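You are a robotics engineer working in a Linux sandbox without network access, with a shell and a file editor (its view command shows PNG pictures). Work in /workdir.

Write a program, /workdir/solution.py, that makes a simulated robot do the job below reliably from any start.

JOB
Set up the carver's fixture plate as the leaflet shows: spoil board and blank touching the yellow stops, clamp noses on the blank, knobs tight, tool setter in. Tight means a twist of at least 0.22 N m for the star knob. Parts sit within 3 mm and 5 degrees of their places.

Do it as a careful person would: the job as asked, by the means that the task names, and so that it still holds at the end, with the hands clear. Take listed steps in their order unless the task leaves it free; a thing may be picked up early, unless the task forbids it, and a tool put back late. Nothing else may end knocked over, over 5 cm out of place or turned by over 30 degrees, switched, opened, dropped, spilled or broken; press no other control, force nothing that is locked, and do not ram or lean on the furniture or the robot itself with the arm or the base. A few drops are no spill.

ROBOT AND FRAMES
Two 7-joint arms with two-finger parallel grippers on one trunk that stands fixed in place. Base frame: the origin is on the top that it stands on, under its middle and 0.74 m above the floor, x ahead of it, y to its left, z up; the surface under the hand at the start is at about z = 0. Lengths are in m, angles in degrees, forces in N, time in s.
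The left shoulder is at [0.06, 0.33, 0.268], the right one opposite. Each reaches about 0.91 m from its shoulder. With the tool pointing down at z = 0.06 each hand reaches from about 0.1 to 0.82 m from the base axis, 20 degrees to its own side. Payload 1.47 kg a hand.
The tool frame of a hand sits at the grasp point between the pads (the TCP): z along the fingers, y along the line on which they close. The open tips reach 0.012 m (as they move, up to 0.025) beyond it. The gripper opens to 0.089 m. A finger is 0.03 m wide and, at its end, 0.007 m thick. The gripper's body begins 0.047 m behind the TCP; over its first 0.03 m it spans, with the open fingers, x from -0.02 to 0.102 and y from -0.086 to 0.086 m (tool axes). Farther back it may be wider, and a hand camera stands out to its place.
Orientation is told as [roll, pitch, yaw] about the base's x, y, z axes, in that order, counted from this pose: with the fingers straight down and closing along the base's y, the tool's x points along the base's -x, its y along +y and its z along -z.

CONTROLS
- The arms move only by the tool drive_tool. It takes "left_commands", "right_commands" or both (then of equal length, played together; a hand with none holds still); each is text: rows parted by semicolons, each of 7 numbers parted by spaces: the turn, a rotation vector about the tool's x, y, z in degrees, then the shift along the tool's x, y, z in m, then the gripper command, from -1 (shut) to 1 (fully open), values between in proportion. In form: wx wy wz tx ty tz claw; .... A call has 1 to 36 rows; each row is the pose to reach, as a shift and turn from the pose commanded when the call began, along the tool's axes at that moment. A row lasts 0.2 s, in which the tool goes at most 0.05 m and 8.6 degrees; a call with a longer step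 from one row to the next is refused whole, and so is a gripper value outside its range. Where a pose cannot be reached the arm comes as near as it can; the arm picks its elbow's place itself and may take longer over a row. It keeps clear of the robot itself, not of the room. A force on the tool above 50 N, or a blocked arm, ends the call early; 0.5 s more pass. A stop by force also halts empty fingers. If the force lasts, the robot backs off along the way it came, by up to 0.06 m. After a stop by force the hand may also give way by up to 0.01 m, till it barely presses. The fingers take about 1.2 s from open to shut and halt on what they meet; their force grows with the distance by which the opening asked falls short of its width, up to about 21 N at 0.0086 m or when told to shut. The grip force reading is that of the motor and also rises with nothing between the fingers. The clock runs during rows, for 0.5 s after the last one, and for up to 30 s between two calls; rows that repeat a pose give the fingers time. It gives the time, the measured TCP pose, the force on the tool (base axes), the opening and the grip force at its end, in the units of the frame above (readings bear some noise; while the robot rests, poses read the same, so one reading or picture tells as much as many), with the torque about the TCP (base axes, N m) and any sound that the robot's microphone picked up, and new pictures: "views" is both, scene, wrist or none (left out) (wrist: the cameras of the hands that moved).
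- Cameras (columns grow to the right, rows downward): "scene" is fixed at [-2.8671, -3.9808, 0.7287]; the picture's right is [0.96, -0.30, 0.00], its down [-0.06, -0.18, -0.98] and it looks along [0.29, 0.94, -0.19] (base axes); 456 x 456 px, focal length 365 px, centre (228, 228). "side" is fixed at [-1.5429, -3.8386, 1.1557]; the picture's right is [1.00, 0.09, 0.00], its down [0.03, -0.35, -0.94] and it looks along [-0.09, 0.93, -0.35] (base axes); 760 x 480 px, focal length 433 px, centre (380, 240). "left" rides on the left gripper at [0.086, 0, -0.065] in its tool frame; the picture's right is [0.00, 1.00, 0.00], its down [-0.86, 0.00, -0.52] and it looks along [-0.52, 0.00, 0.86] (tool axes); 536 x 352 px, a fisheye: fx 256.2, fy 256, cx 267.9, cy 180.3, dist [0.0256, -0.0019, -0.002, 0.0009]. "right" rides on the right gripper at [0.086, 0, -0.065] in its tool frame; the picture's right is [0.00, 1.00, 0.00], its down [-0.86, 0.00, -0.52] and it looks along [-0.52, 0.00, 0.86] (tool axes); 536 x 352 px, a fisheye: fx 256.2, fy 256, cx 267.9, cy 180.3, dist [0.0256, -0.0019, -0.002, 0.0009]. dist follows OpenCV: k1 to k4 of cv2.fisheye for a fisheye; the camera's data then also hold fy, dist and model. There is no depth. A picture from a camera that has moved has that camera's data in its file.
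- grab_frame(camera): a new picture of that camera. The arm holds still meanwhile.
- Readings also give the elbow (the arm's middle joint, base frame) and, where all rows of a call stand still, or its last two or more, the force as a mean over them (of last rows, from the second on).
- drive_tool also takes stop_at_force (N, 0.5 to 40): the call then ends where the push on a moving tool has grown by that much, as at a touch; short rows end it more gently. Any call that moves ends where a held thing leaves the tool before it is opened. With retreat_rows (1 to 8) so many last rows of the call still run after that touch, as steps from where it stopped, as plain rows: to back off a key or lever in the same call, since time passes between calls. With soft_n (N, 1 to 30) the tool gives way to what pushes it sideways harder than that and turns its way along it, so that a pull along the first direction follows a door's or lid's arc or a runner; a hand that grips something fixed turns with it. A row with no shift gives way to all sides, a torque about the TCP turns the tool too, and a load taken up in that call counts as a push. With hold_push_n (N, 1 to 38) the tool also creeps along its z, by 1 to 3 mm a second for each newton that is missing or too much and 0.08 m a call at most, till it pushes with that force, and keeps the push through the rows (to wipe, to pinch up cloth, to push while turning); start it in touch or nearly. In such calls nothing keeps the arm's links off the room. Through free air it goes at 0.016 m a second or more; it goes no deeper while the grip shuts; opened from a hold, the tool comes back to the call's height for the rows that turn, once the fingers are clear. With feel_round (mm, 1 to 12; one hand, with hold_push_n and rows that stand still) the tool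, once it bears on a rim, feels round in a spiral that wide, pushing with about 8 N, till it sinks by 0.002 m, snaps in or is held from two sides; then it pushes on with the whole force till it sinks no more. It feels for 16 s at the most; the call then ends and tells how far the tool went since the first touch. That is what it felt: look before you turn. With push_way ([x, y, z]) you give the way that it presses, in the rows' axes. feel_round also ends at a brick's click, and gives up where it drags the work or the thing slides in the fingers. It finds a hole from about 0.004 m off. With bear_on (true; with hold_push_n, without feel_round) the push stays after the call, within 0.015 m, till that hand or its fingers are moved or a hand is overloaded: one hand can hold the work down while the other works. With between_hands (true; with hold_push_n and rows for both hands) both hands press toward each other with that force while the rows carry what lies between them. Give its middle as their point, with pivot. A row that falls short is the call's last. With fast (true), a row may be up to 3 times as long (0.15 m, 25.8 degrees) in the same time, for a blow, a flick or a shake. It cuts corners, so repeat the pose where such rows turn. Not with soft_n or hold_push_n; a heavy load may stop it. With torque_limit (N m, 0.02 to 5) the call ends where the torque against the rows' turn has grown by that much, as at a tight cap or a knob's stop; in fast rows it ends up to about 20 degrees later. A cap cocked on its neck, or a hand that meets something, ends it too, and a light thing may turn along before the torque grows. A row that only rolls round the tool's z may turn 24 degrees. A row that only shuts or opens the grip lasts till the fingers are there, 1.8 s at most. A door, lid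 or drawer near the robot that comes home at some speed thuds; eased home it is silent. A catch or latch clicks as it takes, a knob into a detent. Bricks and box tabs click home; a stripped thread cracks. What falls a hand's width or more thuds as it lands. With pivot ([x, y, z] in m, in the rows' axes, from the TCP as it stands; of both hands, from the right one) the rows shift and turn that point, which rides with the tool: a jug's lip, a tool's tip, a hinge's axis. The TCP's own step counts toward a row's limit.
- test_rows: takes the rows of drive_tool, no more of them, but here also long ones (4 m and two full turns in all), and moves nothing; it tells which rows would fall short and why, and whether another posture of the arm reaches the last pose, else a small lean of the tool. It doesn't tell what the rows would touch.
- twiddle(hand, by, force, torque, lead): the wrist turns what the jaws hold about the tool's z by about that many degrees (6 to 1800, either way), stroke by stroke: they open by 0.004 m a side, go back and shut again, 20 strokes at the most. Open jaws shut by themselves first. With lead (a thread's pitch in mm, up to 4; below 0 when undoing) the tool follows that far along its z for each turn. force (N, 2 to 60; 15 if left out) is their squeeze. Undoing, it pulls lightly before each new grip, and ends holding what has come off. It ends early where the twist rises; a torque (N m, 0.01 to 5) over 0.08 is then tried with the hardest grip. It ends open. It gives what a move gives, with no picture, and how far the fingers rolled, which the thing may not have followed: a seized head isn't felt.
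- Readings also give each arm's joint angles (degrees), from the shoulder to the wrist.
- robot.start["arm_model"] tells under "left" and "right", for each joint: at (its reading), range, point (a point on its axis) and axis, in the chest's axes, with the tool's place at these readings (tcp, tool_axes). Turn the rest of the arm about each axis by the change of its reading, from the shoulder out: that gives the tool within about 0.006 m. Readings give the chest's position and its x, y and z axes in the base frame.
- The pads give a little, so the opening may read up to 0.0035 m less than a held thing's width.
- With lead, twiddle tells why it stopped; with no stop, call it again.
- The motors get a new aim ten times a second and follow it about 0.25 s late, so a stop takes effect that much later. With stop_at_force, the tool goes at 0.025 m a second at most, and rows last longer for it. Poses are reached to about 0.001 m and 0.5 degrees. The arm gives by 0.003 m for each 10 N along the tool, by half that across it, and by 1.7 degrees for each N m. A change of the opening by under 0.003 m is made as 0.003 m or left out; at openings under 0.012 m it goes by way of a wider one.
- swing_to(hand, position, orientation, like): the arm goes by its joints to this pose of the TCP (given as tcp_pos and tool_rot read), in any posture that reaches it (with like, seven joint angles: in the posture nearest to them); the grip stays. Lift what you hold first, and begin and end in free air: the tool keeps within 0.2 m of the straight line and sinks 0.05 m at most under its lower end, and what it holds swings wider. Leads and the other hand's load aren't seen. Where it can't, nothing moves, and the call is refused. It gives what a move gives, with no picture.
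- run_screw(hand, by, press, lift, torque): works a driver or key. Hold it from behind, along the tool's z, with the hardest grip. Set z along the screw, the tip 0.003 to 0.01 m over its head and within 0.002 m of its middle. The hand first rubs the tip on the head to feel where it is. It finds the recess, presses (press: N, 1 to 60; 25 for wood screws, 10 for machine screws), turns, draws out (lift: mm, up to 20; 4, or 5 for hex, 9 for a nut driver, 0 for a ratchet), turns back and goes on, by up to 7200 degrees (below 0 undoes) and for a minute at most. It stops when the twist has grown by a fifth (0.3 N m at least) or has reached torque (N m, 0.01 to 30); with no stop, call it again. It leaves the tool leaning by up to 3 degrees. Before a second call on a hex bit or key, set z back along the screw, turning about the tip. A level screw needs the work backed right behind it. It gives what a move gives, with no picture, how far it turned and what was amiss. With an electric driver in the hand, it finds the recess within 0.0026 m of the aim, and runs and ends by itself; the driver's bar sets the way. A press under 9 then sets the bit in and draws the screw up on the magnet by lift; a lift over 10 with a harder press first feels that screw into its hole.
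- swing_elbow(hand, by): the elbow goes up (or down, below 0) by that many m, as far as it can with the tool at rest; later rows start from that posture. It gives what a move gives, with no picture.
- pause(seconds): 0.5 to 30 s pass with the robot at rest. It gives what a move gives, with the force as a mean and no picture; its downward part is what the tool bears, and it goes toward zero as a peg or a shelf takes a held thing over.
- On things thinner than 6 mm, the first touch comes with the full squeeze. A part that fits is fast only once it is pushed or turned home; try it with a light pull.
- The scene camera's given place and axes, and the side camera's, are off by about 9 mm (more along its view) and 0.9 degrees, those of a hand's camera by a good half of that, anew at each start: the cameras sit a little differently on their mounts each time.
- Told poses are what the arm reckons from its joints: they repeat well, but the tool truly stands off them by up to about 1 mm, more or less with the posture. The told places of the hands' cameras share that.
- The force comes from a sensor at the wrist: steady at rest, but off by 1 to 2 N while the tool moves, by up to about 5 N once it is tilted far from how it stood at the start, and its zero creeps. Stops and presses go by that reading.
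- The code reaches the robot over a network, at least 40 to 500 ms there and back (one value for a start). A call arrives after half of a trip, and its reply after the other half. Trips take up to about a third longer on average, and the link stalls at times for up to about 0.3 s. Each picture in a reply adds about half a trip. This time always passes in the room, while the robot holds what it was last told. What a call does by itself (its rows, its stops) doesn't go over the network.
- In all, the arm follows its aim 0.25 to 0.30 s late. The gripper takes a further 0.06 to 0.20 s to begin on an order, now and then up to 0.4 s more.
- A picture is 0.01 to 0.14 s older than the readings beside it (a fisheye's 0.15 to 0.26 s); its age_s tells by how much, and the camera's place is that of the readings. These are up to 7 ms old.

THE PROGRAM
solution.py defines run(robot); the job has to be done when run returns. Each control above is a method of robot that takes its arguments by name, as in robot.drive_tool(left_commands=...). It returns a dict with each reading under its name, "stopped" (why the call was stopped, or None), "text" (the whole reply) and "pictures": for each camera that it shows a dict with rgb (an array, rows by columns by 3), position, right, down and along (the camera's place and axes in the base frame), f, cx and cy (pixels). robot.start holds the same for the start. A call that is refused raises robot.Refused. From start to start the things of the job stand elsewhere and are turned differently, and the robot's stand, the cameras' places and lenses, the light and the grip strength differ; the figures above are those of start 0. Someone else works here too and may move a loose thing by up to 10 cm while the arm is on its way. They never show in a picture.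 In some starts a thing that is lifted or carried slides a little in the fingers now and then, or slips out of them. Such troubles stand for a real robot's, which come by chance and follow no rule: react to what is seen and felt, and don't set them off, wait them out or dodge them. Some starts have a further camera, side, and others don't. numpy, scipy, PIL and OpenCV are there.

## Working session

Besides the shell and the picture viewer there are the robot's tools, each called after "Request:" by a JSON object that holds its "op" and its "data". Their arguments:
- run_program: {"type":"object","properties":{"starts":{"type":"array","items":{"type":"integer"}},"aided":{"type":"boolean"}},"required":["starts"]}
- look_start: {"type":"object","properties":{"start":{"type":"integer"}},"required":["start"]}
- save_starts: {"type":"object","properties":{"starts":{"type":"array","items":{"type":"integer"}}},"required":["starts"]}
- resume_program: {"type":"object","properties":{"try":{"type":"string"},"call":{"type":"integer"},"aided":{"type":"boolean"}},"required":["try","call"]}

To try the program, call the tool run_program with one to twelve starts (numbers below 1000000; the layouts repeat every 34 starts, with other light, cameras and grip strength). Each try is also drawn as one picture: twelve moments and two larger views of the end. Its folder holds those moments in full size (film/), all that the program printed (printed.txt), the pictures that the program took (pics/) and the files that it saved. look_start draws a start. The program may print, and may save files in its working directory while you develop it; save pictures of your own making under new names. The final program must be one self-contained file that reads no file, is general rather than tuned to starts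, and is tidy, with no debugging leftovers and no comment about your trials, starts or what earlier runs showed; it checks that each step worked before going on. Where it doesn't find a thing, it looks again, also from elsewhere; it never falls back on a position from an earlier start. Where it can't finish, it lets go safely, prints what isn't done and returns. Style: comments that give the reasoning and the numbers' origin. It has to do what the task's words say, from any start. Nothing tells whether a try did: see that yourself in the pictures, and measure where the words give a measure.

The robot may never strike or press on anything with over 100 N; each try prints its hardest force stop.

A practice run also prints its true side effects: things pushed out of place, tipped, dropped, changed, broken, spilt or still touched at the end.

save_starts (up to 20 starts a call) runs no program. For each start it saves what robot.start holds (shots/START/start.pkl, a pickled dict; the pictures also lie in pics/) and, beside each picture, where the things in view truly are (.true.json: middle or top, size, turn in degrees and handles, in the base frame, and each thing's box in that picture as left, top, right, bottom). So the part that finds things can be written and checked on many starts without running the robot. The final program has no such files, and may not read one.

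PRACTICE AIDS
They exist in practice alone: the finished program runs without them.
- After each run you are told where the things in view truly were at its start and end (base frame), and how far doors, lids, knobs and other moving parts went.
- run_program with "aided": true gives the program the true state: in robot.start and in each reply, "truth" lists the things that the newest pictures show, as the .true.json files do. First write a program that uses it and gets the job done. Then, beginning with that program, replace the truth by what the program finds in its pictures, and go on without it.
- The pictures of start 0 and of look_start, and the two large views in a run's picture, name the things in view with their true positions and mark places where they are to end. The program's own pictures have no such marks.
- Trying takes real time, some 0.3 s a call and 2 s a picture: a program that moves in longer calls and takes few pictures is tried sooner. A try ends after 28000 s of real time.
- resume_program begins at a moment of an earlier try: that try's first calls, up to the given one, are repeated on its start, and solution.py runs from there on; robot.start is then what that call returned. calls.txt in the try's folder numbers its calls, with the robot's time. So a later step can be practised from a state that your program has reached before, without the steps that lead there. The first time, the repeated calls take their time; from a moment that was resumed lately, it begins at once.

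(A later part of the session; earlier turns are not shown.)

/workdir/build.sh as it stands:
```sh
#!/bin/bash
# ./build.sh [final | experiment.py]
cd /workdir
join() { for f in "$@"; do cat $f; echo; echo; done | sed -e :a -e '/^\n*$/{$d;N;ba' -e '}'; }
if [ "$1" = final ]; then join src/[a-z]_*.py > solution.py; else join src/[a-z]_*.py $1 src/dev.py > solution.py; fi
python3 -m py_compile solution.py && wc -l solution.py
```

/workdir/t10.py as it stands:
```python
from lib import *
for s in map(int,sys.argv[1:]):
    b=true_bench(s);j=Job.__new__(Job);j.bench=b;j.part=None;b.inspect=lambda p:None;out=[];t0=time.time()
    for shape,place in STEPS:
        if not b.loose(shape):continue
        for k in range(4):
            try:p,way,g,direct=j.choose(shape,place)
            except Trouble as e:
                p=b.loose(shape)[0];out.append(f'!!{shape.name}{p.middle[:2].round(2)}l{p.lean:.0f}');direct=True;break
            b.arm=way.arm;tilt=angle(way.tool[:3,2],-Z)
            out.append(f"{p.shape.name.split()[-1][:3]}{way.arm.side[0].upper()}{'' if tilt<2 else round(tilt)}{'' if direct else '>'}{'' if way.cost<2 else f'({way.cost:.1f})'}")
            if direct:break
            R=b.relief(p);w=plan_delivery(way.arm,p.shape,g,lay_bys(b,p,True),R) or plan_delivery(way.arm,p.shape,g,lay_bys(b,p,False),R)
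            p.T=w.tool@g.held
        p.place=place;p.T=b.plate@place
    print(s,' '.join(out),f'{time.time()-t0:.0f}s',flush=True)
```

```bash
cd /workdir && cat src/b_vision.py
```

```text
# --------------------------------------------------------------------------------------- seeing

def sample(image, uv):
    uv = uv.astype(np.float32)
    flat = uv.reshape(len(uv), -1, 2)
    out = cv2.remap(image, flat[..., 0], flat[..., 1], cv2.INTER_LINEAR, borderMode=cv2.BORDER_REPLICATE)
    return out.reshape(uv.shape[:-1] + image.shape[2:])


def chroma(rgb):
    """Log ratios red/green and green/blue, which shade leaves alone, and log brightness."""
    log = np.log(cv2.GaussianBlur(rgb.astype(np.float32), (0, 0), 0.8) + 3)
    return log[..., 0] - log[..., 1], log[..., 1] - log[..., 2], log[..., 1]


def bench_tint(rgb):
    """The bench's colour ratios in a wide view, which cancel the camera's colour cast.

    Nearly all of such a view is grey or the yellower bench, so the two are split on green/blue.
    """
    a, b, light = chroma(rgb)
    pale = (abs(a - 0.1) < 0.3) & (abs(b - 0.12) < 0.33) & (light > np.log(60))
    a, b = a[pale], b[pale]
    split = np.percentile(b, [5, 95]).mean()
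    for _ in range(6):
        split = (np.median(b[b > split]) + np.median(b[b <= split])) / 2
    return np.median(a[b > split]), np.median(b[b > split])


class View:
    """A hand camera's picture, with the pose of the tool that it rode on."""

    def __init__(self, picture, side, tool, mount, tint):
        self.rgb = np.asarray(picture["rgb"])
        self.focal = np.array([picture["f"], picture.get("fy", picture["f"])])
        self.centre = np.array([picture["cx"], picture["cy"]])
        self.dist = np.asarray(picture["dist"])
        self.side, self.tool = side, tool
        self.set_mount(mount)
        a, b, self.light = chroma(self.rgb)
        self.a, self.b = a - tint[0], b - tint[1]
        # Blur mixes light linearly, so edges are located in gamma-free values.
        self.linear = cv2.GaussianBlur((self.rgb.astype(np.float32) / 255) ** 2.2, (0, 0), 0.5)
        # The lens draws a circle of about 280 px; outside it the picture is black.
        v, u = np.indices(self.a.shape)
        self.framed = np.hypot(u - self.centre[0], v - self.centre[1]) < 1.03 * self.focal[0]
        self.framed[:2] = self.framed[-2:] = self.framed[:, :2] = self.framed[:, -2:] = False
        self.clear = self.framed.copy()
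        self.on_bench = self.framed.copy()
        self.painted = {}
        self.masks = {}

    def set_mount(self, mount):
        self.T = self.tool @ mount
        self.eye = self.T[:3, 3]

    def local(self, points):
        return (np.asarray(points) - self.eye) @ self.T[:3, :3]

    def lens(self, local):
        r = np.hypot(local[..., 0], local[..., 1]) + 1e-12
        theta = np.minimum(np.arctan2(r, local[..., 2]), 1.6)
        bent = theta * np.polyval([*self.dist[::-1], 1], theta ** 2)
        return self.centre + self.focal * local[..., :2] * (bent / r)[..., None]

    def project(self, points):
        return self.lens(self.local(points))

    def ground(self, uv, level):
        """Where the rays through pixels meet a level plane; rays that miss it end far away."""
        d = (np.asarray(uv) - self.centre) / self.focal
        bent = theta = norm(d, axis=-1, keepdims=True) + 1e-12
        for _ in range(4):
            theta = bent / np.polyval([*self.dist[::-1], 1], theta ** 2)
        ray = np.concatenate([d / bent * np.sin(theta), np.cos(theta)], -1) @ self.T[:3, :3].T
        return self.eye + ray * (level - self.eye[2]) / np.minimum(ray[..., 2:], -1e-3)

    def at(self, mask, uv):
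        """A mask's values at pixels, False outside the picture."""
        u, v = np.round(uv[..., 0]).astype(int), np.round(uv[..., 1]).astype(int)
        inside = (u >= 0) & (u < mask.shape[1]) & (v >= 0) & (v < mask.shape[0])
        return inside & mask[v * inside, u * inside]

    def cover(self, bodies, grow=0):
        """The pixels that convex bodies (corners in the base frame) cover."""
        mask = np.zeros(self.a.shape, np.uint8)
        for corners in bodies:
            local = self.local(corners)
            if local[:, 2].max() < 0.005:
                continue
            local[:, 2] = np.maximum(local[:, 2], 0.005)
            rim = local[cv2.convexHull((local[:, :2] / local[:, 2:]).astype(np.float32), returnPoints=False)[:, 0]]
            # Straight edges bend in a fisheye, so each is drawn in pieces.
            t = np.linspace(0, 1, 2 + 60 // len(rim), endpoint=False)[:, None]
            rim = (rim[:, None] * (1 - t) + np.roll(rim, -1, 0)[:, None] * t).reshape(-1, 3)
            cv2.fillPoly(mask, [np.round(self.lens(rim) * 8).astype(np.int32)], 1, shift=3)
        return cv2.dilate(mask, disc(grow)) > 0

    def mask(self, shape):
        """How much each pixel looks like the shape's colour, from 0 to 1.

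        The limits lie between the parts' typical ratios against the bench: yellow (0.2, 1.4),
        red (1.3, -0.1), blue (-0.6, -0.8), green (-0.85, 0.35), wood (0.2, 0.1), any grey
        (-0.1, -0.25). They lean toward grey because glare pales the colours.
        """
        if shape not in self.masks:
            a, b = self.a, self.b
            if shape is STOP:
                m = ramp(b - 0.6 * np.maximum(a, 0), 0.3, 0.55) * ramp(a, -0.35, -0.2) * ramp(a, 0.7, 0.5)
            elif shape is POST:
                m = ramp(a - 0.8 * b, 0.35, 0.6) * ramp(a, 0.22, 0.38)
            elif shape is CLAMP:
                m = ramp(-a - b, 0.55, 0.8) * ramp(-b, 0.33, 0.45)
            elif shape is SETTER:
                m = ramp(b - a, 0.08, 0.28) * ramp(-a, 0.1, 0.24)
            elif shape is KNOB:
                m = self.knob_mask()
            else:
                m = ramp(a - 0.25 * b, 0.05, 0.11) * ramp(a, 0.5, 0.38) * ramp(b, 0.55, 0.42)
            self.masks[shape] = m.astype(np.float32)
        return self.masks[shape]

    def knob_mask(self):
        """A knob is colourless and darker than what lies round it; in glare only a little darker."""
        small = cv2.resize(self.light, None, fx=0.25, fy=0.25, interpolation=cv2.INTER_AREA)
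        around = cv2.morphologyEx(small, cv2.MORPH_CLOSE, np.ones((25, 25), np.uint8))
        darker = cv2.resize(around, self.light.shape[::-1]) - self.light
        grey = ramp(np.hypot(self.a + 0.09, self.b + 0.25), 0.26, 0.16)
        on_bench = ramp(darker, 0.12, 0.3) * ramp(-self.b, 0.09, 0.17) * self.on_bench
        return grey * np.maximum(ramp(darker, 0.55, 0.85), on_bench)

    def wood_kind(self, patch):
        """Against the bench round it, the blank is 0.0 yellower and 0.5 darker (log units),
        the spoil board 0.06 and 0.25, the block 0.19 and 0.05."""
        around = (cv2.dilate(patch.astype(np.uint8), disc(14)) > 0) & self.clear & (abs(self.a) < 0.06) & (abs(self.b) < 0.12)
        tone = np.median(self.b[patch])
        if around.sum() > 50:
            darker = np.percentile(self.light[around], 70) - np.median(self.light[patch])
            tone += 0.08 * (0.38 - darker) - np.median(self.b[around])
        return BLANK if tone < 0.028 else SPOIL if tone < 0.135 else BLOCK

    def edges(self, shape, uv, normal, search):
        """How far along each outward normal the shape's colour ends (px), and where it does."""
        steps = np.arange(-search - 3, search + 3.1, 0.5)
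        along = uv[:, None] + normal[:, None] * steps[:, None]
        profile = sample(self.mask(shape) if shape else -self.light / 0.6, along)
        total = np.cumsum(profile, 1)
        k = np.arange(6, len(steps) - 6)
        drop = (total[:, k - 1] - total[:, k - 5] - total[:, k + 4] + total[:, k]) / 4
        best = (drop - 0.15 * abs(steps[k]) / search).argmax(1)
        offset, found = steps[k][best], drop[np.arange(len(uv)), best] > 0.5
        # The true edge lies where the colour is half way from the inside's to the outside's.
        for _ in range(2):
            across = offset[:, None] + np.linspace(-2.5, 2.5, 11)
            colours = sample(self.linear, uv[:, None] + normal[:, None] * across[..., None])
            span = colours[:, :1] - colours[:, -1:]
            share = ((colours - colours[:, -1:]) * span).sum(2) / ((span ** 2).sum(2) + 1e-9)
            share = np.clip(share, 0, 1)
            offset = offset + np.clip(0.5 * (share.sum(1) - 0.5) - 2.5, -1, 1)
        return offset, found

    def outline(self, shape, T):
        """Points (part frame) on the visible outline, their pixels and their outward normals."""
        local = [self.local(apply(T, piece)) for piece in shape.pieces]
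        flat = [self.focal * p[:, :2] / np.maximum(p[:, 2:], 0.01) for p in local]
        hulls = [cv2.convexHull(p.astype(np.float32), returnPoints=False)[:, 0] for p in flat]
        rims = [p[hull] for p, hull in zip(flat, hulls)]
        sides = [np.roll(rim, -1, 0) - rim for rim in rims]
        points, ahead = [], []
        for n, (piece, hull) in enumerate(zip(shape.pieces, hulls)):
            ends = np.r_[0, np.cumsum(norm(sides[n], axis=1))]
            spots = np.arange(0.5, ends[-1], max(1.5, ends[-1] / 250))
            i = np.searchsorted(ends, spots) - 1
            t = ((spots - ends[i]) / (ends[i + 1] - ends[i]))[:, None]
            spot, free = rims[n][i] + t * sides[n][i], np.ones(len(i), bool)
            for m in set(range(len(rims))) - {n}:
                outward = unit(sides[m])[:, ::-1] * (1, -1)
                free &= ((spot[:, None] - rims[m]) * outward).sum(2).max(1) > 0.7
            start, end = piece[hull[i]], piece[np.roll(hull, -1)[i]]
            points.append((start + t * (end - start))[free])
            ahead.append((start + t * (end - start) + 0.0005 * unit(end - start))[free])
        points = np.vstack(points)
        uv = self.project(apply(T, points))
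        normal = unit(self.project(apply(T, np.vstack(ahead))) - uv)[:, ::-1] * (1, -1)
        seen = self.at(self.usable(shape), uv)
        return points[seen], uv[seen], normal[seen]

    def usable(self, shape):
        """Pixels that are neither hidden nor painted in the shape's colour."""
        return self.clear & ~self.painted[shape] if shape in self.painted else self.clear

    def silhouette(self, shape, T):
        """The shape's own colour as a small 0/1 picture, and that picture's top left pixel."""
        rims = [self.project(apply(T, piece)) for piece in shape.pieces]
        if shape.radius > 0.08:
            rims = [self.project(apply(T, shape.skin[::7]))]
        origin = np.floor(np.vstack(rims).min(0)).astype(int)
        size = np.ceil(np.vstack(rims).max(0)).astype(int) - origin + 1
        image = np.zeros(size[::-1], np.float32)
        sight = unit(self.eye - apply(T, shape.middle))
        marks = [self.project(apply(T, c)) for c, facing in shape.marks if sight @ T[:3, :3] @ facing > 0.15]
        for value, group in ((1, rims), (0, marks)):
            for rim in group:
                cv2.fillConvexPoly(image, cv2.convexHull(np.round((rim - origin) * 8).astype(np.int32)), value, shift=3)
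        return image, origin

    def agreement(self, shape, T):
        """Shares of the silhouette that are in plain sight, and of those that have the colour."""
        image, origin = self.silhouette(shape, T)
        uv = np.argwhere(image > 0)[:, ::-1] + origin
        uv = uv[self.at(self.usable(shape), uv)]
        return len(uv) / max(image.sum(), 1), self.mask(shape)[uv[:, 1], uv[:, 0]].mean() if len(uv) else 0.0


# How far a pose may stray from its first guess: shifts along, then turns (radians) about x, y, z.
RESTING = np.array([0.05, 0.05, 0.0003, 0.004, 0.004, 0.5])
ANYHOW = np.array([0.05, 0.05, 0.006, 0.3, 0.3, 0.5])


def fit(shape, guess, views, leeway=RESTING, axes=np.eye(3), searches=(8, 5, 3, 3)):
    """Move a pose until the shape's outline lies on the edges in the views.

    Returns the pose and its misfit: 0 if every outline point has an edge on it, 1 if none has
    one within 1.5 px. Blur fattens or thins a shape, so each view gets an outline width of its
    own; all but the last may also slip a little, as the arm's error differs with its posture.
    """
    T, state = guess, np.zeros(6 + 3 * len(views))
    pivot = apply(guess, shape.middle)
    prior = np.r_[leeway, [0.3, 0.4, 0.4] * (len(views) - 1), 0.3, 0.01, 0.01] ** -2.0
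    for search in (*searches, None):
        rows, gaps, total = [], [], 0
        for n, view in enumerate(views):
            points, uv, normal = view.outline(shape, T)
            if len(points) < 8:
                continue
            own = np.kron(np.eye(len(views))[n], np.c_[np.ones(len(uv)), normal])
            offset, found = view.edges(shape, uv + normal * (own @ state[6:])[:, None], normal, search or 3)
            total += len(points)
            world = apply(T, points)
            moves = [*axes.T, *(np.cross(axis, world - apply(T, shape.middle)) for axis in axes.T)]
            slopes = [((view.project(world + 1e-5 * move) - uv) * normal).sum(1) / 1e-5 for move in moves]
            rows.append(np.c_[np.transpose(slopes), own][found])
            gaps.append(offset[found])
        if not rows:
            return T, 1.0
        rows, gaps = np.vstack(rows), np.concatenate(gaps)
        if search is None:
            return T, 1 - np.maximum(1 - (gaps / 1.5) ** 2, 0).sum() / total
        step = np.zeros(len(state))
        for scale in (search, search / 2, search / 4, search / 5):
            # Neighbouring edge points err together, so each counts as if it were good to 1 px only.
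            weight = 1 / (1 + ((gaps - rows @ step) / scale) ** 2) ** 2
            step = np.linalg.solve(rows.T * weight @ rows + np.diag(prior), rows.T @ (weight * gaps) - prior * state)
        state += step
        T = (shift(pivot + axes @ state[:3]) @ pose(Rotation.from_rotvec(axes @ state[3:6]).as_matrix())
             @ shift(-pivot) @ guess)


def blobs(mask, least):
    """(pixels, middle) of each patch of a mask that is at least so large, the largest first."""
    count, labels, stats, middles = cv2.connectedComponentsWithStats(mask.astype(np.uint8))
    order = 1 + np.argsort(-stats[1:, cv2.CC_STAT_AREA])
    return [(labels == k, middles[k]) for k in order if stats[k, cv2.CC_STAT_AREA] >= least]


def guess_poses(view, shape, patch, levels):
    """The few resting poses that best account for a patch of colour, each with its rarity."""
    pixels = np.argwhere(patch)[:, ::-1]
    low, high, middle = pixels.min(0), pixels.max(0), pixels.mean(0)
    rim = int(1.3 * shape.radius * view.focal[0] / norm(view.ground(middle, max(levels)) - view.eye)) + 4
    # A covered pixel counts +1 if it belongs to the patch, -1 if it has another colour, 0 if hidden.
    evidence = np.where(patch, 1, np.minimum(2 * view.mask(shape) - 1, 0)) * view.usable(shape)
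    evidence = np.pad(evidence.astype(np.float32), rim)[low[1]:high[1] + 2 * rim + 1, low[0]:high[0] + 2 * rim + 1]
    scored = []
    for level, (turned, yaws, rarity) in itertools.product(levels, shape.rests):
        for yaw in yaws:
            rest = turn(Z, yaw) @ turned
            height = apply(shape.resting(rest, (0, 0), level), shape.middle)[2]
            image, origin = view.silhouette(shape, shape.resting(rest, view.ground(middle, height), level))
            if (np.array(image.shape) <= evidence.shape).all():
                _, score, _, corner = cv2.minMaxLoc(cv2.matchTemplate(evidence, image, cv2.TM_CCORR))
                spot = view.ground(middle + low - rim + corner - origin, height)
                scored.append((score * (1 - rarity), shape.resting(rest, spot, level), rarity + 0.1 * (level > min(levels))))
    scored.sort(key=lambda guess: -guess[0])
    guesses = []
    for score, T, rarity in scored:
        fresh = all(norm(rotation_between(T, other)) > 0.5 or abs(T[2, 3] - other[2, 3]) > 0.005 for other, _ in guesses)
        # The upright pose is always tried, as it is by far the likeliest.
        first_upright = T[2, 2] > 0.9 and not any(other[2, 2] > 0.9 for other, _ in guesses)
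        if score > 0 and (first_upright or (fresh and len(guesses) < 4 and score > 0.8 * scored[0][0])):
            guesses.append((T, rarity))
    return guesses


def hole_doubt(view, T):
    """A clamp's outline is nearly the same both ways round; the dark hole tells its nose end."""
    if abs(T[2, 2]) < 0.7:
        return 0.0
    face = lathe((0.002, 0.01 * (T[2, 2] > 0)))
    hole, other = (view.project(apply(T, face + sign * CLAMP_HOLE)) for sign in (1, -1))
    blue = view.light + np.log(view.mask(CLAMP) + 0.3)
    return 0.3 * ramp(sample(blue, hole).mean() - sample(blue, other).mean(), -0.1, 0.2)


class Part:
    """One thing on the bench, in the pose that best suits the views that show it.

    held: its pose in the tool frame while it is in a hand; place: its pose on the plate once fitted.
    """

    def __init__(self, shape, guesses, views):
        self.shape, self.held, self.place = shape, None, None
        self.settle(guesses, views)

    def settle(self, guesses, views):
        def tried(T, rarity, leeway):
            T, misfit = fit(self.shape, T, views, leeway)
            doubt = hole_doubt(views[-1], T) if self.shape is CLAMP else 0
            return misfit + rarity + doubt, misfit, T, rarity

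        results = sorted((tried(T, rarity, RESTING) for T, rarity in guesses), key=lambda result: result[0])
        self.guesses = [(T, rarity) for _, _, T, rarity in results]
        if results[0][1] > 0.25 and spread(views, apply(results[0][2], self.shape.middle)) > 25:
            # It may lean on something, which only views from different sides can tell.
            results += [tried(T, rarity + 0.13, ANYHOW) for T, rarity in self.guesses[:3]]
        _, self.misfit, self.T, _ = min(results, key=lambda result: result[0])
        self.views = views

    def take_in(self, sighting):
        """Weigh a new sighting together with the earlier views that bear it out."""
        earlier = [view for view in self.views if sighting.shown_in(view)]
        earlier.sort(key=lambda view: -norm(view.eye - sighting.middle))
        kept = self.guesses[:1] if earlier and self.shape is sighting.shape else []
        self.shape = sighting.shape
        self.settle(sighting.guesses + kept, earlier[-2:] + sighting.views)

    def shown_in(self, view):
        seen, coloured = view.agreement(self.shape, self.T)
        return seen > 0.6 and coloured > 0.55

    @property
    def middle(self):
        return apply(self.T, self.shape.middle)

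    @property
    def range(self):
        return min((norm(self.middle - view.eye) for view in self.views), default=1.0)

    @property
    def certain(self):
        """Seen from close by; anything but a plain upright pose also needs a second view."""
        return self.range < 0.27 and self.misfit < 0.45 and (self.lean < 3 or spread(self.views, self.middle) > 25)

    @property
    def lean(self):
        return angle(self.T[:3, 2], Z)

    @property
    def bodies(self):
        return [apply(self.T, piece) for piece in (*self.shape.pieces, *(corners for corners, _ in self.shape.marks))]


def spread(views, point):
    """The widest angle between the lines on which views see a point."""
    return max(angle(a.eye - point, b.eye - point) for a in views for b in views)


def sight_circle(view, plate, xy, radius, shape):
    """The pixel of the middle of a ring or hole on the plate, or None if its rim isn't all seen."""
    spokes = lathe((1, 0))
    centre = np.array([*xy, 0.0])
    for search in (5, 2):
        rim = centre + radius * spokes
        uv = view.project(apply(plate, rim))
        outward = view.project(apply(plate, rim + 0.001 * spokes)) - uv
        if not view.at(view.clear, uv).all():
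            return None
        offset, found = view.edges(shape, uv, unit(outward), search)
        grown = 0.001 * offset / norm(outward, axis=1)
        for limit in (0.003, 0.001, 0.0005):
            if found.sum() < 19:
                return None
            terms = np.c_[spokes[:, :2], np.ones(len(spokes))]
            change = np.linalg.lstsq(terms[found], grown[found], rcond=None)[0]
            found &= abs(grown - terms @ change) < limit
        centre[:2] += change[:2]
    return view.project(apply(plate, centre)) if found.sum() >= 19 and abs(change[2]) < 0.0012 else None


def find_plate(views):
    """A rough pose of the plate from its pattern of coloured rings, or None."""
    marks = [(shape, view.ground(middle, PLATE_TOP)[:2]) for view in views for shape in (STOP, POST, SETTER)
             for _, middle in blobs((view.mask(shape) > 0.5) & view.clear, 20)]
    if not marks:
        return None
    spots = np.array([spot for _, spot in marks])
    rings = np.array([xy for xy, _, _ in RINGS])
    alike = np.array([[shape is colour for shape, _ in marks] for _, _, colour in RINGS])
    best = (4.0, None)
    for (i, m), (j, n) in itertools.combinations(np.argwhere(alike), 2):
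        drawn, seen = rings[j] - rings[i], spots[n] - spots[m]
        if i == j or abs(norm(drawn) - norm(seen)) > 0.012:
            continue
        T = turn(Z, np.degrees(np.arctan2(seen[1], seen[0]) - np.arctan2(drawn[1], drawn[0])))
        T[:3, 3] = [*((spots[m] + spots[n] - T[:2, :2] @ (rings[i] + rings[j])) / 2), PLATE_TOP]
        gaps = norm((rings @ T[:2, :2].T + T[:2, 3])[:, None] - spots, axis=2) + ~alike
        score = np.maximum(1 - (gaps.min(1) / 0.015) ** 2, 0).sum()
        if score > best[0]:
            best = (score, T)
    return best[1]


def calibrate(views, plate):
    """The camera's true mount and the plate's pose, from views with the wrist turned in between.

    A mount error turns with the wrist while the plate stays put, which tells the two apart; the
    rings' known spacing gives the camera's height. Returns the mount, the plate and the rms (px).
    """
    def unpack(v):
        return (CAMERA_MOUNT @ pose(Rotation.from_rotvec(v[3:6]).as_matrix(), v[:3]),
                shift([v[6], v[7], 0]) @ plate @ turn(Z, np.degrees(v[8])))

    def gaps(v):
        mount, found = unpack(v)
        for view in views:
            view.set_mount(mount)
        errors = [view.project(apply(found, [*xy, 0])) - uv for view, xy, uv in sightings]
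        return np.r_[np.ravel(errors), v[:3] / 0.01, v[3:6] / 0.02]

    sightings, v = [], np.zeros(9)
    for view in views:
        rough = find_plate([view])
        if rough is not None:
            sightings += [(view, xy, uv) for xy, radius, shape in RINGS
                          if (uv := sight_circle(view, rough, xy, radius, shape)) is not None]
    for _ in range(3):
        if len(sightings) < 12:
            return None, None, np.inf
        result = least_squares(gaps, v, x_scale=0.001, loss="soft_l1", f_scale=0.4)
        v, errors = result.x, gaps(result.x)[:-6]
        sightings = [(view, xy, uv) for view in views for xy, radius, shape in CIRCLES
                     if (uv := sight_circle(view, unpack(v)[1], xy, radius, shape)) is not None]
    return *unpack(v), np.sqrt(np.mean(errors ** 2))


def plate_seen_from(view, plate, near):
    """The plate as this one view has it, best near a point: cancels the arm's posture error."""
    rows, gaps = [], []
    for xy, radius, shape in CIRCLES:
        uv = sight_circle(view, plate, xy, radius, shape)
        if uv is not None:
            spot = apply(plate, [*xy, 0])
            error = 0.2 + 4 * norm((spot - near)[:2])
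            rows.append((view.project(spot + 1e-4 * np.eye(3)) - view.project(spot)).T / 1e-4 / error)
            gaps.append((uv - view.project(spot)) / error)
    if len(rows) < 2:
        return plate
    rows, gaps = np.vstack(rows), np.concatenate(gaps)
    # The arm is told to within about 1 mm, and most of that is already in its own calibration.
    move = least_squares(lambda d: np.r_[rows @ d - gaps, d / (0.001, 0.001, 0.0005)], np.zeros(3),
                         x_scale=0.001, loss="soft_l1").x
    return shift(move) @ plate


def bench_share(views, points):
    """For points on the bench's level: how often they have its colour, and how often they are seen."""
    hits, seen = 0, 0
    for view in views:
        uv = view.project(points)
        visible = view.at(view.clear, uv)
        hits = hits + (visible & view.at((abs(view.a) < 0.11) & (abs(view.b) < 0.125), uv))
        seen = seen + visible
    return hits, seen


def bench_edge(views, start, direction, across):
    """How far from start the bench's colour reaches along a direction, over a strip across it."""
    steps = np.arange(0, 0.9, 0.005)
    points = start + steps[:, None, None] * direction + across[:, None] * np.cross(Z, direction)
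    hits, seen = bench_share(views, points)
    on_bench = np.flatnonzero(hits.sum(1) > 0.3 * seen.sum(1) + 3)
    if not len(on_bench) or seen[on_bench[-1] + 1:on_bench[-1] + 8].sum() < 20:
        return None
    return steps[on_bench[-1]]


def find_leaflet(views, plate):
    """The leaflet's pose: bench colour lies just outside its foot and lower sides, none inside."""
    foot, side = np.linspace(-0.205, 0.205, 30), np.linspace(0.005, 0.1, 10)
    slope = unit(LEAFLET_BODY[1] - LEAFLET_BODY[0])

    def border(inset):
        return np.vstack([np.outer(foot, Y) + inset * (slope if inset > 0 else X)]
                         + [np.outer(side, slope) + sign * (0.21 - inset) * Y for sign in (1, -1)])

    best = plate @ shift([0.19, 0, -PLATE_TOP])
    for inset, reach, swing, count in ((0.02, 0.14, 6, 15), (0.008, 0.024, 3, 9), (0.003, 0.006, 1, 7)):
        steps = np.linspace(-reach, reach, count)
        poses = [best @ shift([x, y, 0]) @ turn(Z, a) for x in steps for y in steps for a in np.linspace(-swing, swing, 5)]
        inside, outside = (np.array([apply(T, points) for T in poses]) for points in (border(inset), border(-inset)))
        scores = bench_share(views, outside)[0].sum(1) - 2 * bench_share(views, inside)[0].sum(1)
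        best = poses[scores.argmax()]
    return best
```

```bash
cd /workdir && (python3 t10.py 0 2 8 9 > /tmp/a.txt & python3 t10.py 18 24 27 > /tmp/b.txt; wait; cat /tmp/a.txt /tmp/b.txt)
```

```text
0 stoR stoL30 stoL> stoL30> stoL boaR15 blaR posL posL posR30> posL claR claR claR30 knoR knoR knoL30>(2.0) knoR setR30 6s
2 stoL stoL blaL>(2.3) posR15> boaL15> boaL> blaL posL posR posR claR claR claL knoL knoR knoR15> knoR setR45(2.5) 6s
8 stoL30 stoL stoL boaR posL> posL30> posL> posL> posL posR claL45 claR claR knoL knoR knoR30> knoR setR 5s
9 stoL15 stoL30 stoL boaR blaL posL posL30 claL> claL> knoL> knoL> claL claL setL> knoL> knoL> knoL> knoL15> knoL setL 14s
18 stoL stoL30 boaR> blaR> blaR> blaR> boaR posL posL posL> posL> posL> posL> claR15 claR claL knoR knoR15> knoR knoR45>(3.1) knoR> knoR> knoR> !!tool setter[ 0.2  -0.25]l0 14s
24 stoL stoL stoR blaL> posL> posL30>(2.3) posL> blaL posL posL15 claR claR claR knoR knoR knoL setL 6s
27 stoL stoR blaL30> posL> posR> posL> !!spoil board[0.07 0.2 ]l0 blaL15 posR posL claL claR claL knoR15> knoR knoR30> knoR knoR15> knoR setR 9s
```

View /workdir/start0/pics/000_side.png

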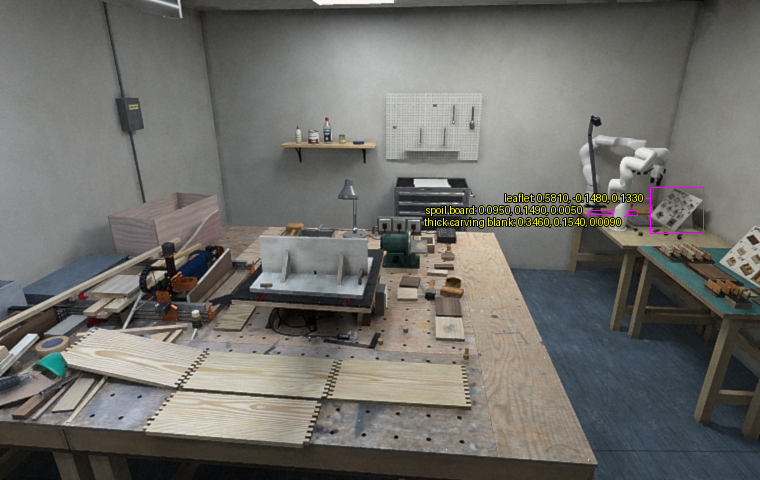

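```bash
cd /workdir && (python3 t10.py 1 3 4 5 6 7 > /tmp/a.txt & python3 t10.py 14 15 16 17 20 21 > /tmp/b.txt; wait; cat /tmp/a.txt /tmp/b.txt); ./build.sh
```

```text
1 stoL stoL stoL15> stoL30> stoL30 boaR blaR posL posL30 posL claR claL45(2.3) claL knoL knoL knoL30>(2.0) knoL30> knoL setR 6s
3 stoL30 stoL stoR15 posR> boaR blaR posL posL posL claR claR claL30 knoR knoR knoL setL 3s
4 stoL stoL stoL boaL15 blaL posL posL posL claR claR claL knoL knoR knoR30> knoR setR30 3s
5 stoL30 stoL15 stoL boaL15 blaL posL posL15 posL15 claL claR claR knoL knoR knoL setL 4s
6 stoL30 stoL stoL boaL15 blaL posL posL15 posL15 claL claR claR knoR knoR knoL setL 4s
7 stoL30 stoL stoR boaR15 blaR posL posL posL claR claL30 claR30 knoR knoR knoL setL15 3s
14 stoL stoL stoL boaL15 blaL posL15 posL posR30> posR30 claR claR claL knoR knoL knoL setR 5s
15 stoL stoL stoL30(2.1) boaL15 blaL posR15 posR posL15 claR45(2.0) claR claL knoL knoR knoR setR 4s
16 stoR stoL stoL boaR blaR posR posR posR30> posL claR claR claR knoL knoR knoR setL15 3s
17 stoL30 stoL stoL boaR blaR posL15 posL posL claL claR claR30 knoR knoL knoL setR 3s
20 stoL stoL stoL boaR blaR posL posL30 posL claR claR claR knoR knoR knoL30> knoL setR 4s
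21 stoL stoL stoL30> stoL30> stoR boaR blaR posR15 posR posL claL claL15 claR15 knoR knoL knoL setR 4s
1762 solution.py
```

Request:
{"op": "run_program", "data": {"starts": [16], "aided": true}}

```text
start 16: the program ran to its end; ended at 1245 s after 353 calls; force stops 0; side effects: none; picture: runs/008_start16/film.png
truly, at the start (base frame, m): yellow stop middle [0.154, 0.052, 0.018], turned 21.0 degrees; red heel post middle [0.222, 0.154, 0.021], turned 1.0 degrees; blue strap clamp middle [0.331, -0.365, 0.005], turned -38.0 degrees; yellow stop middle [0.576, 0.262, 0.018], turned -117.0 degrees; red heel post middle [0.275, 0.291, 0.021], turned -72.0 degrees; blue strap clamp middle [0.539, -0.506, 0.005], turned -31.0 degrees; yellow stop middle [0.49, 0.296, 0.018], turned 54.0 degrees; red heel post middle [0.329, 0.078, 0.011], turned -180.0 degrees; blue strap clamp middle [0.447, -0.296, 0.005], turned 9.0 degrees; spoil board middle [0.158, 0.168, 0.005], turned -93.0 degrees; thick carving blank middle [0.351, 0.232, 0.009], turned -88.0 degrees; green tool setter middle [0.187, -0.338, 0.016], turned -106.0 degrees; star knob middle [0.467, -0.124, 0.012], turned 64.0 degrees; star knob middle [0.342, -0.469, 0.012], turned 118.0 degrees; star knob middle [0.385, -0.553, 0.012], turned 39.0 degrees; leaflet middle [0.619, -0.165, 0.133], turned -93.0 degrees
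truly, at the end (base frame, m): yellow stop middle [0.37, -0.152, 0.024], turned 11.0 degrees; red heel post middle [0.245, -0.054, 0.026], turned -55.0 degrees; blue strap clamp middle [0.393, -0.101, 0.051], turned 90.0 degrees; yellow stop middle [0.334, -0.003, 0.024], turned -147.0 degrees; red heel post middle [0.421, -0.102, 0.026], turned -163.0 degrees; blue strap clamp middle [0.275, -0.15, 0.051], turned -90.0 degrees; yellow stop middle [0.37, -0.052, 0.024], turned 11.0 degrees; blue strap clamp middle [0.274, -0.053, 0.051], turned -90.0 degrees; spoil board middle [0.334, -0.101, 0.023], turned -90.0 degrees; thick carving blank middle [0.335, -0.1, 0.037], turned -90.0 degrees; green tool setter middle [0.403, -0.209, 0.026], turned -124.0 degrees; star knob middle [0.383, -0.102, 0.067], turned -178.0 degrees; star knob middle [0.283, -0.054, 0.067], turned -55.0 degrees; star knob middle [0.283, -0.15, 0.067], turned -149.0 degrees
38.3  44.5] time_s: 1134.9
left_tcp_pos: [0.2572, 0.3295, 0.6412]
left_tool_rot: [0.2, 15.0, 179.8]
left_force: [-0.5, 0.3, -0.3]
left_mean force: [-0.41, 0.24, -0.39]
left_wrist_torque: [-0.04, -0.09, -0.03]
left_opening: 0.0401
left_gripper_force: 0.0
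left_joint angles: [0.0, -30.1, -0.1, 70.2, 0.3, 124.9, -0.2]
left_elbow: [-0.0408, 0.33, 0.548]
right_tcp_pos: [0.2828, -0.1499, 0.092]
right_tool_rot: [-0.3, 1.6, 164.1]
right_force: [-0.1, 0.4, 0.2]
right_mean force: [0.01, 0.64, 0.2]
right_wrist_torque: [-0.08, 0.0, 0.0]
right_opening: 0.0481
right_gripper_force: 0.1
right_joint angles: [17.2, -25.3, 25.6, 164.6, 15.3, 38.3, 44.5]
right_elbow: [-0.026, -0.333, 0.5531]
chest position: [-0.0001, 0.0001, 0.2679]
chest axes: [[1.0, 0.0, 0.0], [0.0, 1.0, 0.0], [0.0, 0.0, 1.0]]
hardest press of base, trunk or arm so far: 31 N
stops so far: 1
fingers rolled: 720.0
strokes: 6
[330] twiddle [ 1.27 -0.42 -0.9 ] [0.  0.3 0.1] [ 11.2 -25.4  32.4 163.9  18.8  39.2  55.3] time_s: 1186.2
left_tcp_pos: [0.2572, 0.3295, 0.6412]
left_tool_rot: [0.2, 15.0, 179.8]
left_force: [-0.5, 0.1, -0.2]
left_mean force: [-0.43, 0.18, -0.31]
left_wrist_torque: [-0.01, -0.08, -0.02]
left_opening: 0.0401
left_gripper_force: 0.0
left_joint angles: [0.0, -30.1, -0.1, 70.2, 0.3, 124.9, -0.2]
left_elbow: [-0.0408, 0.33, 0.548]
right_tcp_pos: [0.283, -0.1497, 0.0895]
right_tool_rot: [0.2, 1.6, 151.0]
right_force: [0.0, 0.3, 0.1]
right_mean force: [0.07, 0.28, 0.16]
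right_wrist_torque: [-0.06, 0.03, 0.0]
right_opening: 0.0481
right_gripper_force: 0.1
right_joint angles: [11.2, -25.4, 32.4, 163.9, 18.8, 39.2, 55.3]
right_elbow: [-0.0289, -0.3189, 0.552]
chest position: [-0.0001, 0.0001, 0.2679]
chest axes: [[1.0, 0.0, 0.0], [0.0, 1.0, 0.0], [0.0, 0.0, 1.0]]
hardest press of base, trunk or arm so far: 31 N
stops so far: 1
fingers rolled: 588.0
strokes: 6
stopped: the twist at the wrist rose to the torque asked for
[341] grip tool setter left opening 0.0315 missed [-0.6  -0.    0.95] misfit 0.2553 [ 0.187 -0.337 -0.001] tilt 15.0
[345] in hand [-1.87  0.21  1.89] [-0.06 -0.86  0.02] misfit 0.3493
[345] plate [ 0.138 -0.51  -0.046]
[347] insert True [ 0.4  -1.11  3.37] [-0.4 -0.4 -0.3]
[348] feel stopped in row 3 (left hand): it sank and bears again, or is held from two sides; the commanded pose is now the measured one [-5.5   1.99 -2.33] [-0.5 -0.4  0.5] stopped in row 3 (left hand): it sank and bears again, or is held from two sides; the commanded pose is now the measured one
calls 354 cpu 28
```

```bash
cd /workdir && ls runs/008_start16 && grep -E '^\[|^stopped|^fingers rolled|^strokes|^[a-z ]+: [a-z]' runs/008_start16/printed.txt | cut -c1-230
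```

```text
calls.txt
film
film.png
log.pkl
pics
printed.txt
solution.py
[39] grip yellow stop left opening 0.016 missed [ 0.362  0.    -0.157] misfit 0.2267 [ 0.576  0.263 -0.   ] tilt 0.0317
[43] in hand [-0.047  0.27  -0.109] [-0.06  1.16  0.  ] misfit 0.4147
[43] plate [-0.442 -0.013 -0.127]
[45] insert True [ 0.101 -0.437  0.598] [0.2 0.  0.3]
[49] swing off by 20.6 deg
[52] swing off by 20.5 deg
[55] grip yellow stop left opening 0.0156 missed [-0.446 -0.     0.469] misfit 0.1731 [ 0.49   0.297 -0.   ] tilt 0.0666
[59] in hand [-0.534  0.083 -0.357] [-0.02  1.43  0.  ] misfit 0.72
[59] plate [-0.549  0.029 -0.113]
[61] insert True [ 0.35 -1.02  0.34] [0.4 0.  0.7]
[71] grip yellow stop left opening 0.016 missed [ 0.262 -0.    -0.347] misfit 0.1499 [ 0.155  0.052 -0.   ] tilt 0.054
[75] in hand [-0.455  0.06  -0.062] [-0.02  1.27  0.  ] misfit 0.4324
[75] plate [-0.01  -0.34  -0.096]
[77] insert True [ 0.01  -0.302  0.022] [ 0.   0.4 -0.1]
[91] grip spoil board right opening 0.056 missed [-0.558 -0.     0.104] misfit 0.1148 [ 0.157  0.168 -0.   ] tilt 0.3868
[95] in hand [-0.31  0.09  1.03] [ 0.01  -0.464  0.005] misfit 0.0417
[95] plate [ 0.081 -0.189  0.091]
[97] touch plate True [-3.47 -3.37 -0.97] [ 0.2 -0.3  0.6]
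[99] touch end stop True [-3.27  1.13 -0.17] [ 0.3 -2.  -0.2]
[100] touch side stops True [ 1.23  0.43 -0.27] [-1.5 -0.3 -0.2]
[101] touch plate True [ 1.03  0.63 -0.77] [-1.3 -0.4  1.7]
[103] touch side stops True [ 4.63  0.93 -1.67] [-1.5  0.   0.7]
[113] grip blank right opening 0.056 missed [-0.534  0.     0.365] misfit 0.2668 [ 0.35   0.232 -0.   ] tilt 0.0039
[117] in hand [-0.94  0.23  0.44] [-0.033  0.34   0.219] misfit 0.019
[117] plate [ 0.094 -0.024  0.254]
[119] touch plate True [-2.44 -2.11 -0.91] [ 0.  -0.3  0.7]
[121] touch end stop True [-3.14  1.79  0.09] [ 0.1 -2.3 -0.4]
[122] touch side stops True [ 2.46  1.39 -0.21] [-0.6 -0.9 -1.3]
[123] touch plate True [ 2.36  1.49 -1.01] [-0.5 -1.1  0.6]
[125] touch side stops True [ 6.16  1.99 -1.61] [-2.  -0.2  0.4]
[135] grip red heel post right opening 0.0217 missed [ 0.059 -0.     0.442] misfit 0.1488 [ 0.274  0.291 -0.   ] tilt 0.1653
[139] in hand [-0.97  0.01  1.21] [ 0.04  0.99 -0.  ] misfit 0.0761
[139] plate [-0.175  0.054 -0.049]
[141] insert True [-0.35 -0.17 -1.03] [-0.2 -0.1  0.9]
[151] grip red heel post right opening 0.022 missed [ 0.011 -0.     0.015] misfit 0.0434 [ 0.222  0.154 -0.001] tilt 0.1333
[155] in hand [-0.98  0.09  0.97] [-0.    1.17 -0.  ] misfit 0.0226
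[155] plate [-0.317 -0.058 -0.082]
[157] insert True [-0.13  0.23 -1.01] [ 0.1 -0.2  0.5]
[167] grip red heel post right opening 0.0217 missed [-0.183  0.     0.261] misfit 0.0689 [0.329 0.057 0.011] tilt 29.98
[172] in hand [-0.016  0.043 -0.037] [0.007 0.112 0.01 ] misfit 0.4797
[174] lay by [ 0.33  -0.24   0.105] [0.4 0.1 1.1]
[186] grip red heel post left opening 0.0217 missed [ 0.144 -0.     0.59 ] misfit 0.1531 [ 0.28   0.138 -0.   ] tilt 0.1101
red heel post: it did not come up with the hand.
[191] in hand [-0.9   0.07  1.25] [0.01 1.05 0.  ] misfit 0.0142
[193] lay by [-0.11  0.12 -1.16] [ 0.5 -0.1  0.1]
[202] grip red heel post left opening 0.0217 missed [-0.433 -0.    -0.287] misfit 0.032 [ 0.381  0.339 -0.   ] tilt 0.0414
[206] in hand [-1.14  0.03  1.35] [0.01 0.91 0.  ] misfit 0.0132
[206] plate [-0.39 -1.51 -0.1 ]
[208] insert True [0.17 0.89 9.43] [ 0.   0.5 -0.6]
[209] feel None [ 0.77  3.09 -1.37] [-3.9 -5.7  6.3] stops so far: 1
[222] grip strap clamp right opening 0.0239 missed [ 0.73 -0.    0.72] misfit 0.042 [ 0.331 -0.365  0.   ] tilt 0.1501
[226] in hand [-0.374  0.126  0.308] [ 0.04 -1.21 -0.09] misfit 0.0328
[226] plate [ 0.126  0.058 -0.076]
[228] insert True [0.059 0.568 0.263] [-0.3  0.   0.7]
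[238] grip strap clamp right opening 0.0 missed [ 0.07 -0.    1.09] misfit 0.2061 [ 0.446 -0.296  0.   ] tilt 0.0396
strap clamp: the fingers did not close on it.
[248] grip strap clamp right opening 0.0239 missed [ 0.003 -0.    -0.191] misfit 0.0755 [ 0.374 -0.31   0.   ] tilt 0.0888
[252] in hand [-0.466  0.06   0.275] [0.023 0.323 0.026] misfit 0.4211
[252] plate [-0.254  0.101  0.04 ]
[254] insert True [0.195 0.344 0.109] [-0.2 -0.5  1.3]
[264] grip strap clamp right opening 0.0239 missed [ 0.15   0.    -0.241] misfit 0.0614 [ 0.54  -0.505  0.   ] tilt 0.0163
[268] in hand [-0.434  0.141  0.438] [0.03 0.84 0.04] misfit 0.134
[268] plate [ 0.114  0.142 -0.019]
[270] insert True [ 0.213  0.149 -0.076] [-0.4 -0.3  0.9]
[282] grip star knob left opening 0.0319 missed [-0.337 -0.    -0.351] misfit 0.1387 [ 0.467 -0.123 -0.   ] tilt 0.0667
[286] in hand [ 1.44  0.1  -0.06] [ 0.028  0.476 -0.013] misfit 0.2125
[286] plate [-0.301 -0.38  -0.027]
[288] knob on stud True [-0.7  -0.12  7.14] [-0.4  0.   0. ] [  52.8   21.9    0.5  111.1   -0.9   46.6 -111.2]
[289] twiddle [-0.1   0.18  4.54] [-0.3 -0.4 -0.4] [  25.9   25.2   29.7  110.8  -17.1   47.8 -100.7] time_s: 703.1
fingers rolled: 720.0
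strokes: 5
[290] twiddle [-0.5   0.08  2.74] [-0.1  0.1 -0.6] [ 20.   27.3  36.4 110.5 -21.4  48.7 -97.9] time_s: 756.2
fingers rolled: 720.0
strokes: 5
[291] twiddle [-0.9   0.38  0.84] [-0.2 -0.3 -0.3] [  15.9   28.6   40.9  111.   -24.5   48.4 -107.8] time_s: 806.0
fingers rolled: 569.0
strokes: 5
stopped: the twist at the wrist rose to the torque asked for
[302] grip star knob right opening 0.0319 missed [ 0.021 -0.    -0.119] misfit 0.2555 [ 0.342 -0.469 -0.   ] tilt 0.0167
[306] in hand [-0.176  0.045  0.49 ] [ 0.05 -1.89 -0.05] misfit 0.0854
[306] plate [-0.211 -0.005 -0.054]
[308] knob on stud True [ 0.29 -0.14  6.81] [-0.3  0.3  1. ] [ 49.4 -10.1   1.5 152.5   1.3  35.8 -25.4]
[309] twiddle [ 0.09 -0.04  4.71] [0.  0.1 0.7] [ 17.9 -11.4  33.9 152.2  12.   36.4 147.1] time_s: 885.2
fingers rolled: 720.0
strokes: 5
[310] twiddle [0.09 0.06 2.51] [-0.1  0.2  0.6] [ 12.8 -11.7  39.3 152.2  13.6  36.1 145.9] time_s: 938.5
fingers rolled: 720.0
strokes: 5
[311] twiddle [-0.108  0.164  0.011] [0.1 0.2 0.6] [ 16.2 -11.1  36.  152.8  12.1  34.9  36.6] time_s: 997.5
fingers rolled: 603.0
strokes: 6
stopped: the twist at the wrist rose to the torque asked for
[321] grip star knob right opening 0.0319 missed [0.183 0.    0.688] misfit 0.3243 [ 0.386 -0.553 -0.   ] tilt 0.0057
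[325] in hand [ 0.396  0.037 -0.093] [-0.03 -0.81  0.02] misfit 0.0771
[325] plate [-0.137  0.163 -0.068]
[327] knob on stud True [ 0.57 -0.22  7.  ] [ 0.2 -0.4  0.6] [ 39.6 -23.9  -0.3 164.1  -0.9  39.2  55.1]
[328] twiddle [ 0.97 -0.72  4.8 ] [0.1 0.5 0.6] [ 15.4 -25.6  26.7 163.7  16.8  40.2  42.3] time_s: 1081.7
fingers rolled: 720.0
strokes: 6
[329] twiddle [ 1.07 -0.62  1.6 ] [-0.1  0.4  0.2] [ 17.2 -25.3  25.6 164.6  15.3  38.3  44.5] time_s: 1134.9
fingers rolled: 720.0
strokes: 6
[330] twiddle [ 1.27 -0.42 -0.9 ] [0.  0.3 0.1] [ 11.2 -25.4  32.4 163.9  18.8  39.2  55.3] time_s: 1186.2
fingers rolled: 588.0
strokes: 6
stopped: the twist at the wrist rose to the torque asked for
[341] grip tool setter left opening 0.0315 missed [-0.6  -0.    0.95] misfit 0.2553 [ 0.187 -0.337 -0.001] tilt 15.0
[345] in hand [-1.87  0.21  1.89] [-0.06 -0.86  0.02] misfit 0.3493
[345] plate [ 0.138 -0.51  -0.046]
[347] insert True [ 0.4  -1.11  3.37] [-0.4 -0.4 -0.3]
[348] feel stopped in row 3 (left hand): it sank and bears again, or is held from two sides; the commanded pose is now the measured one [-5.5   1.99 -2.33] [-0.5 -0.4  0.5] stopped in row 3 (left hand): it sank and bears again, or
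```

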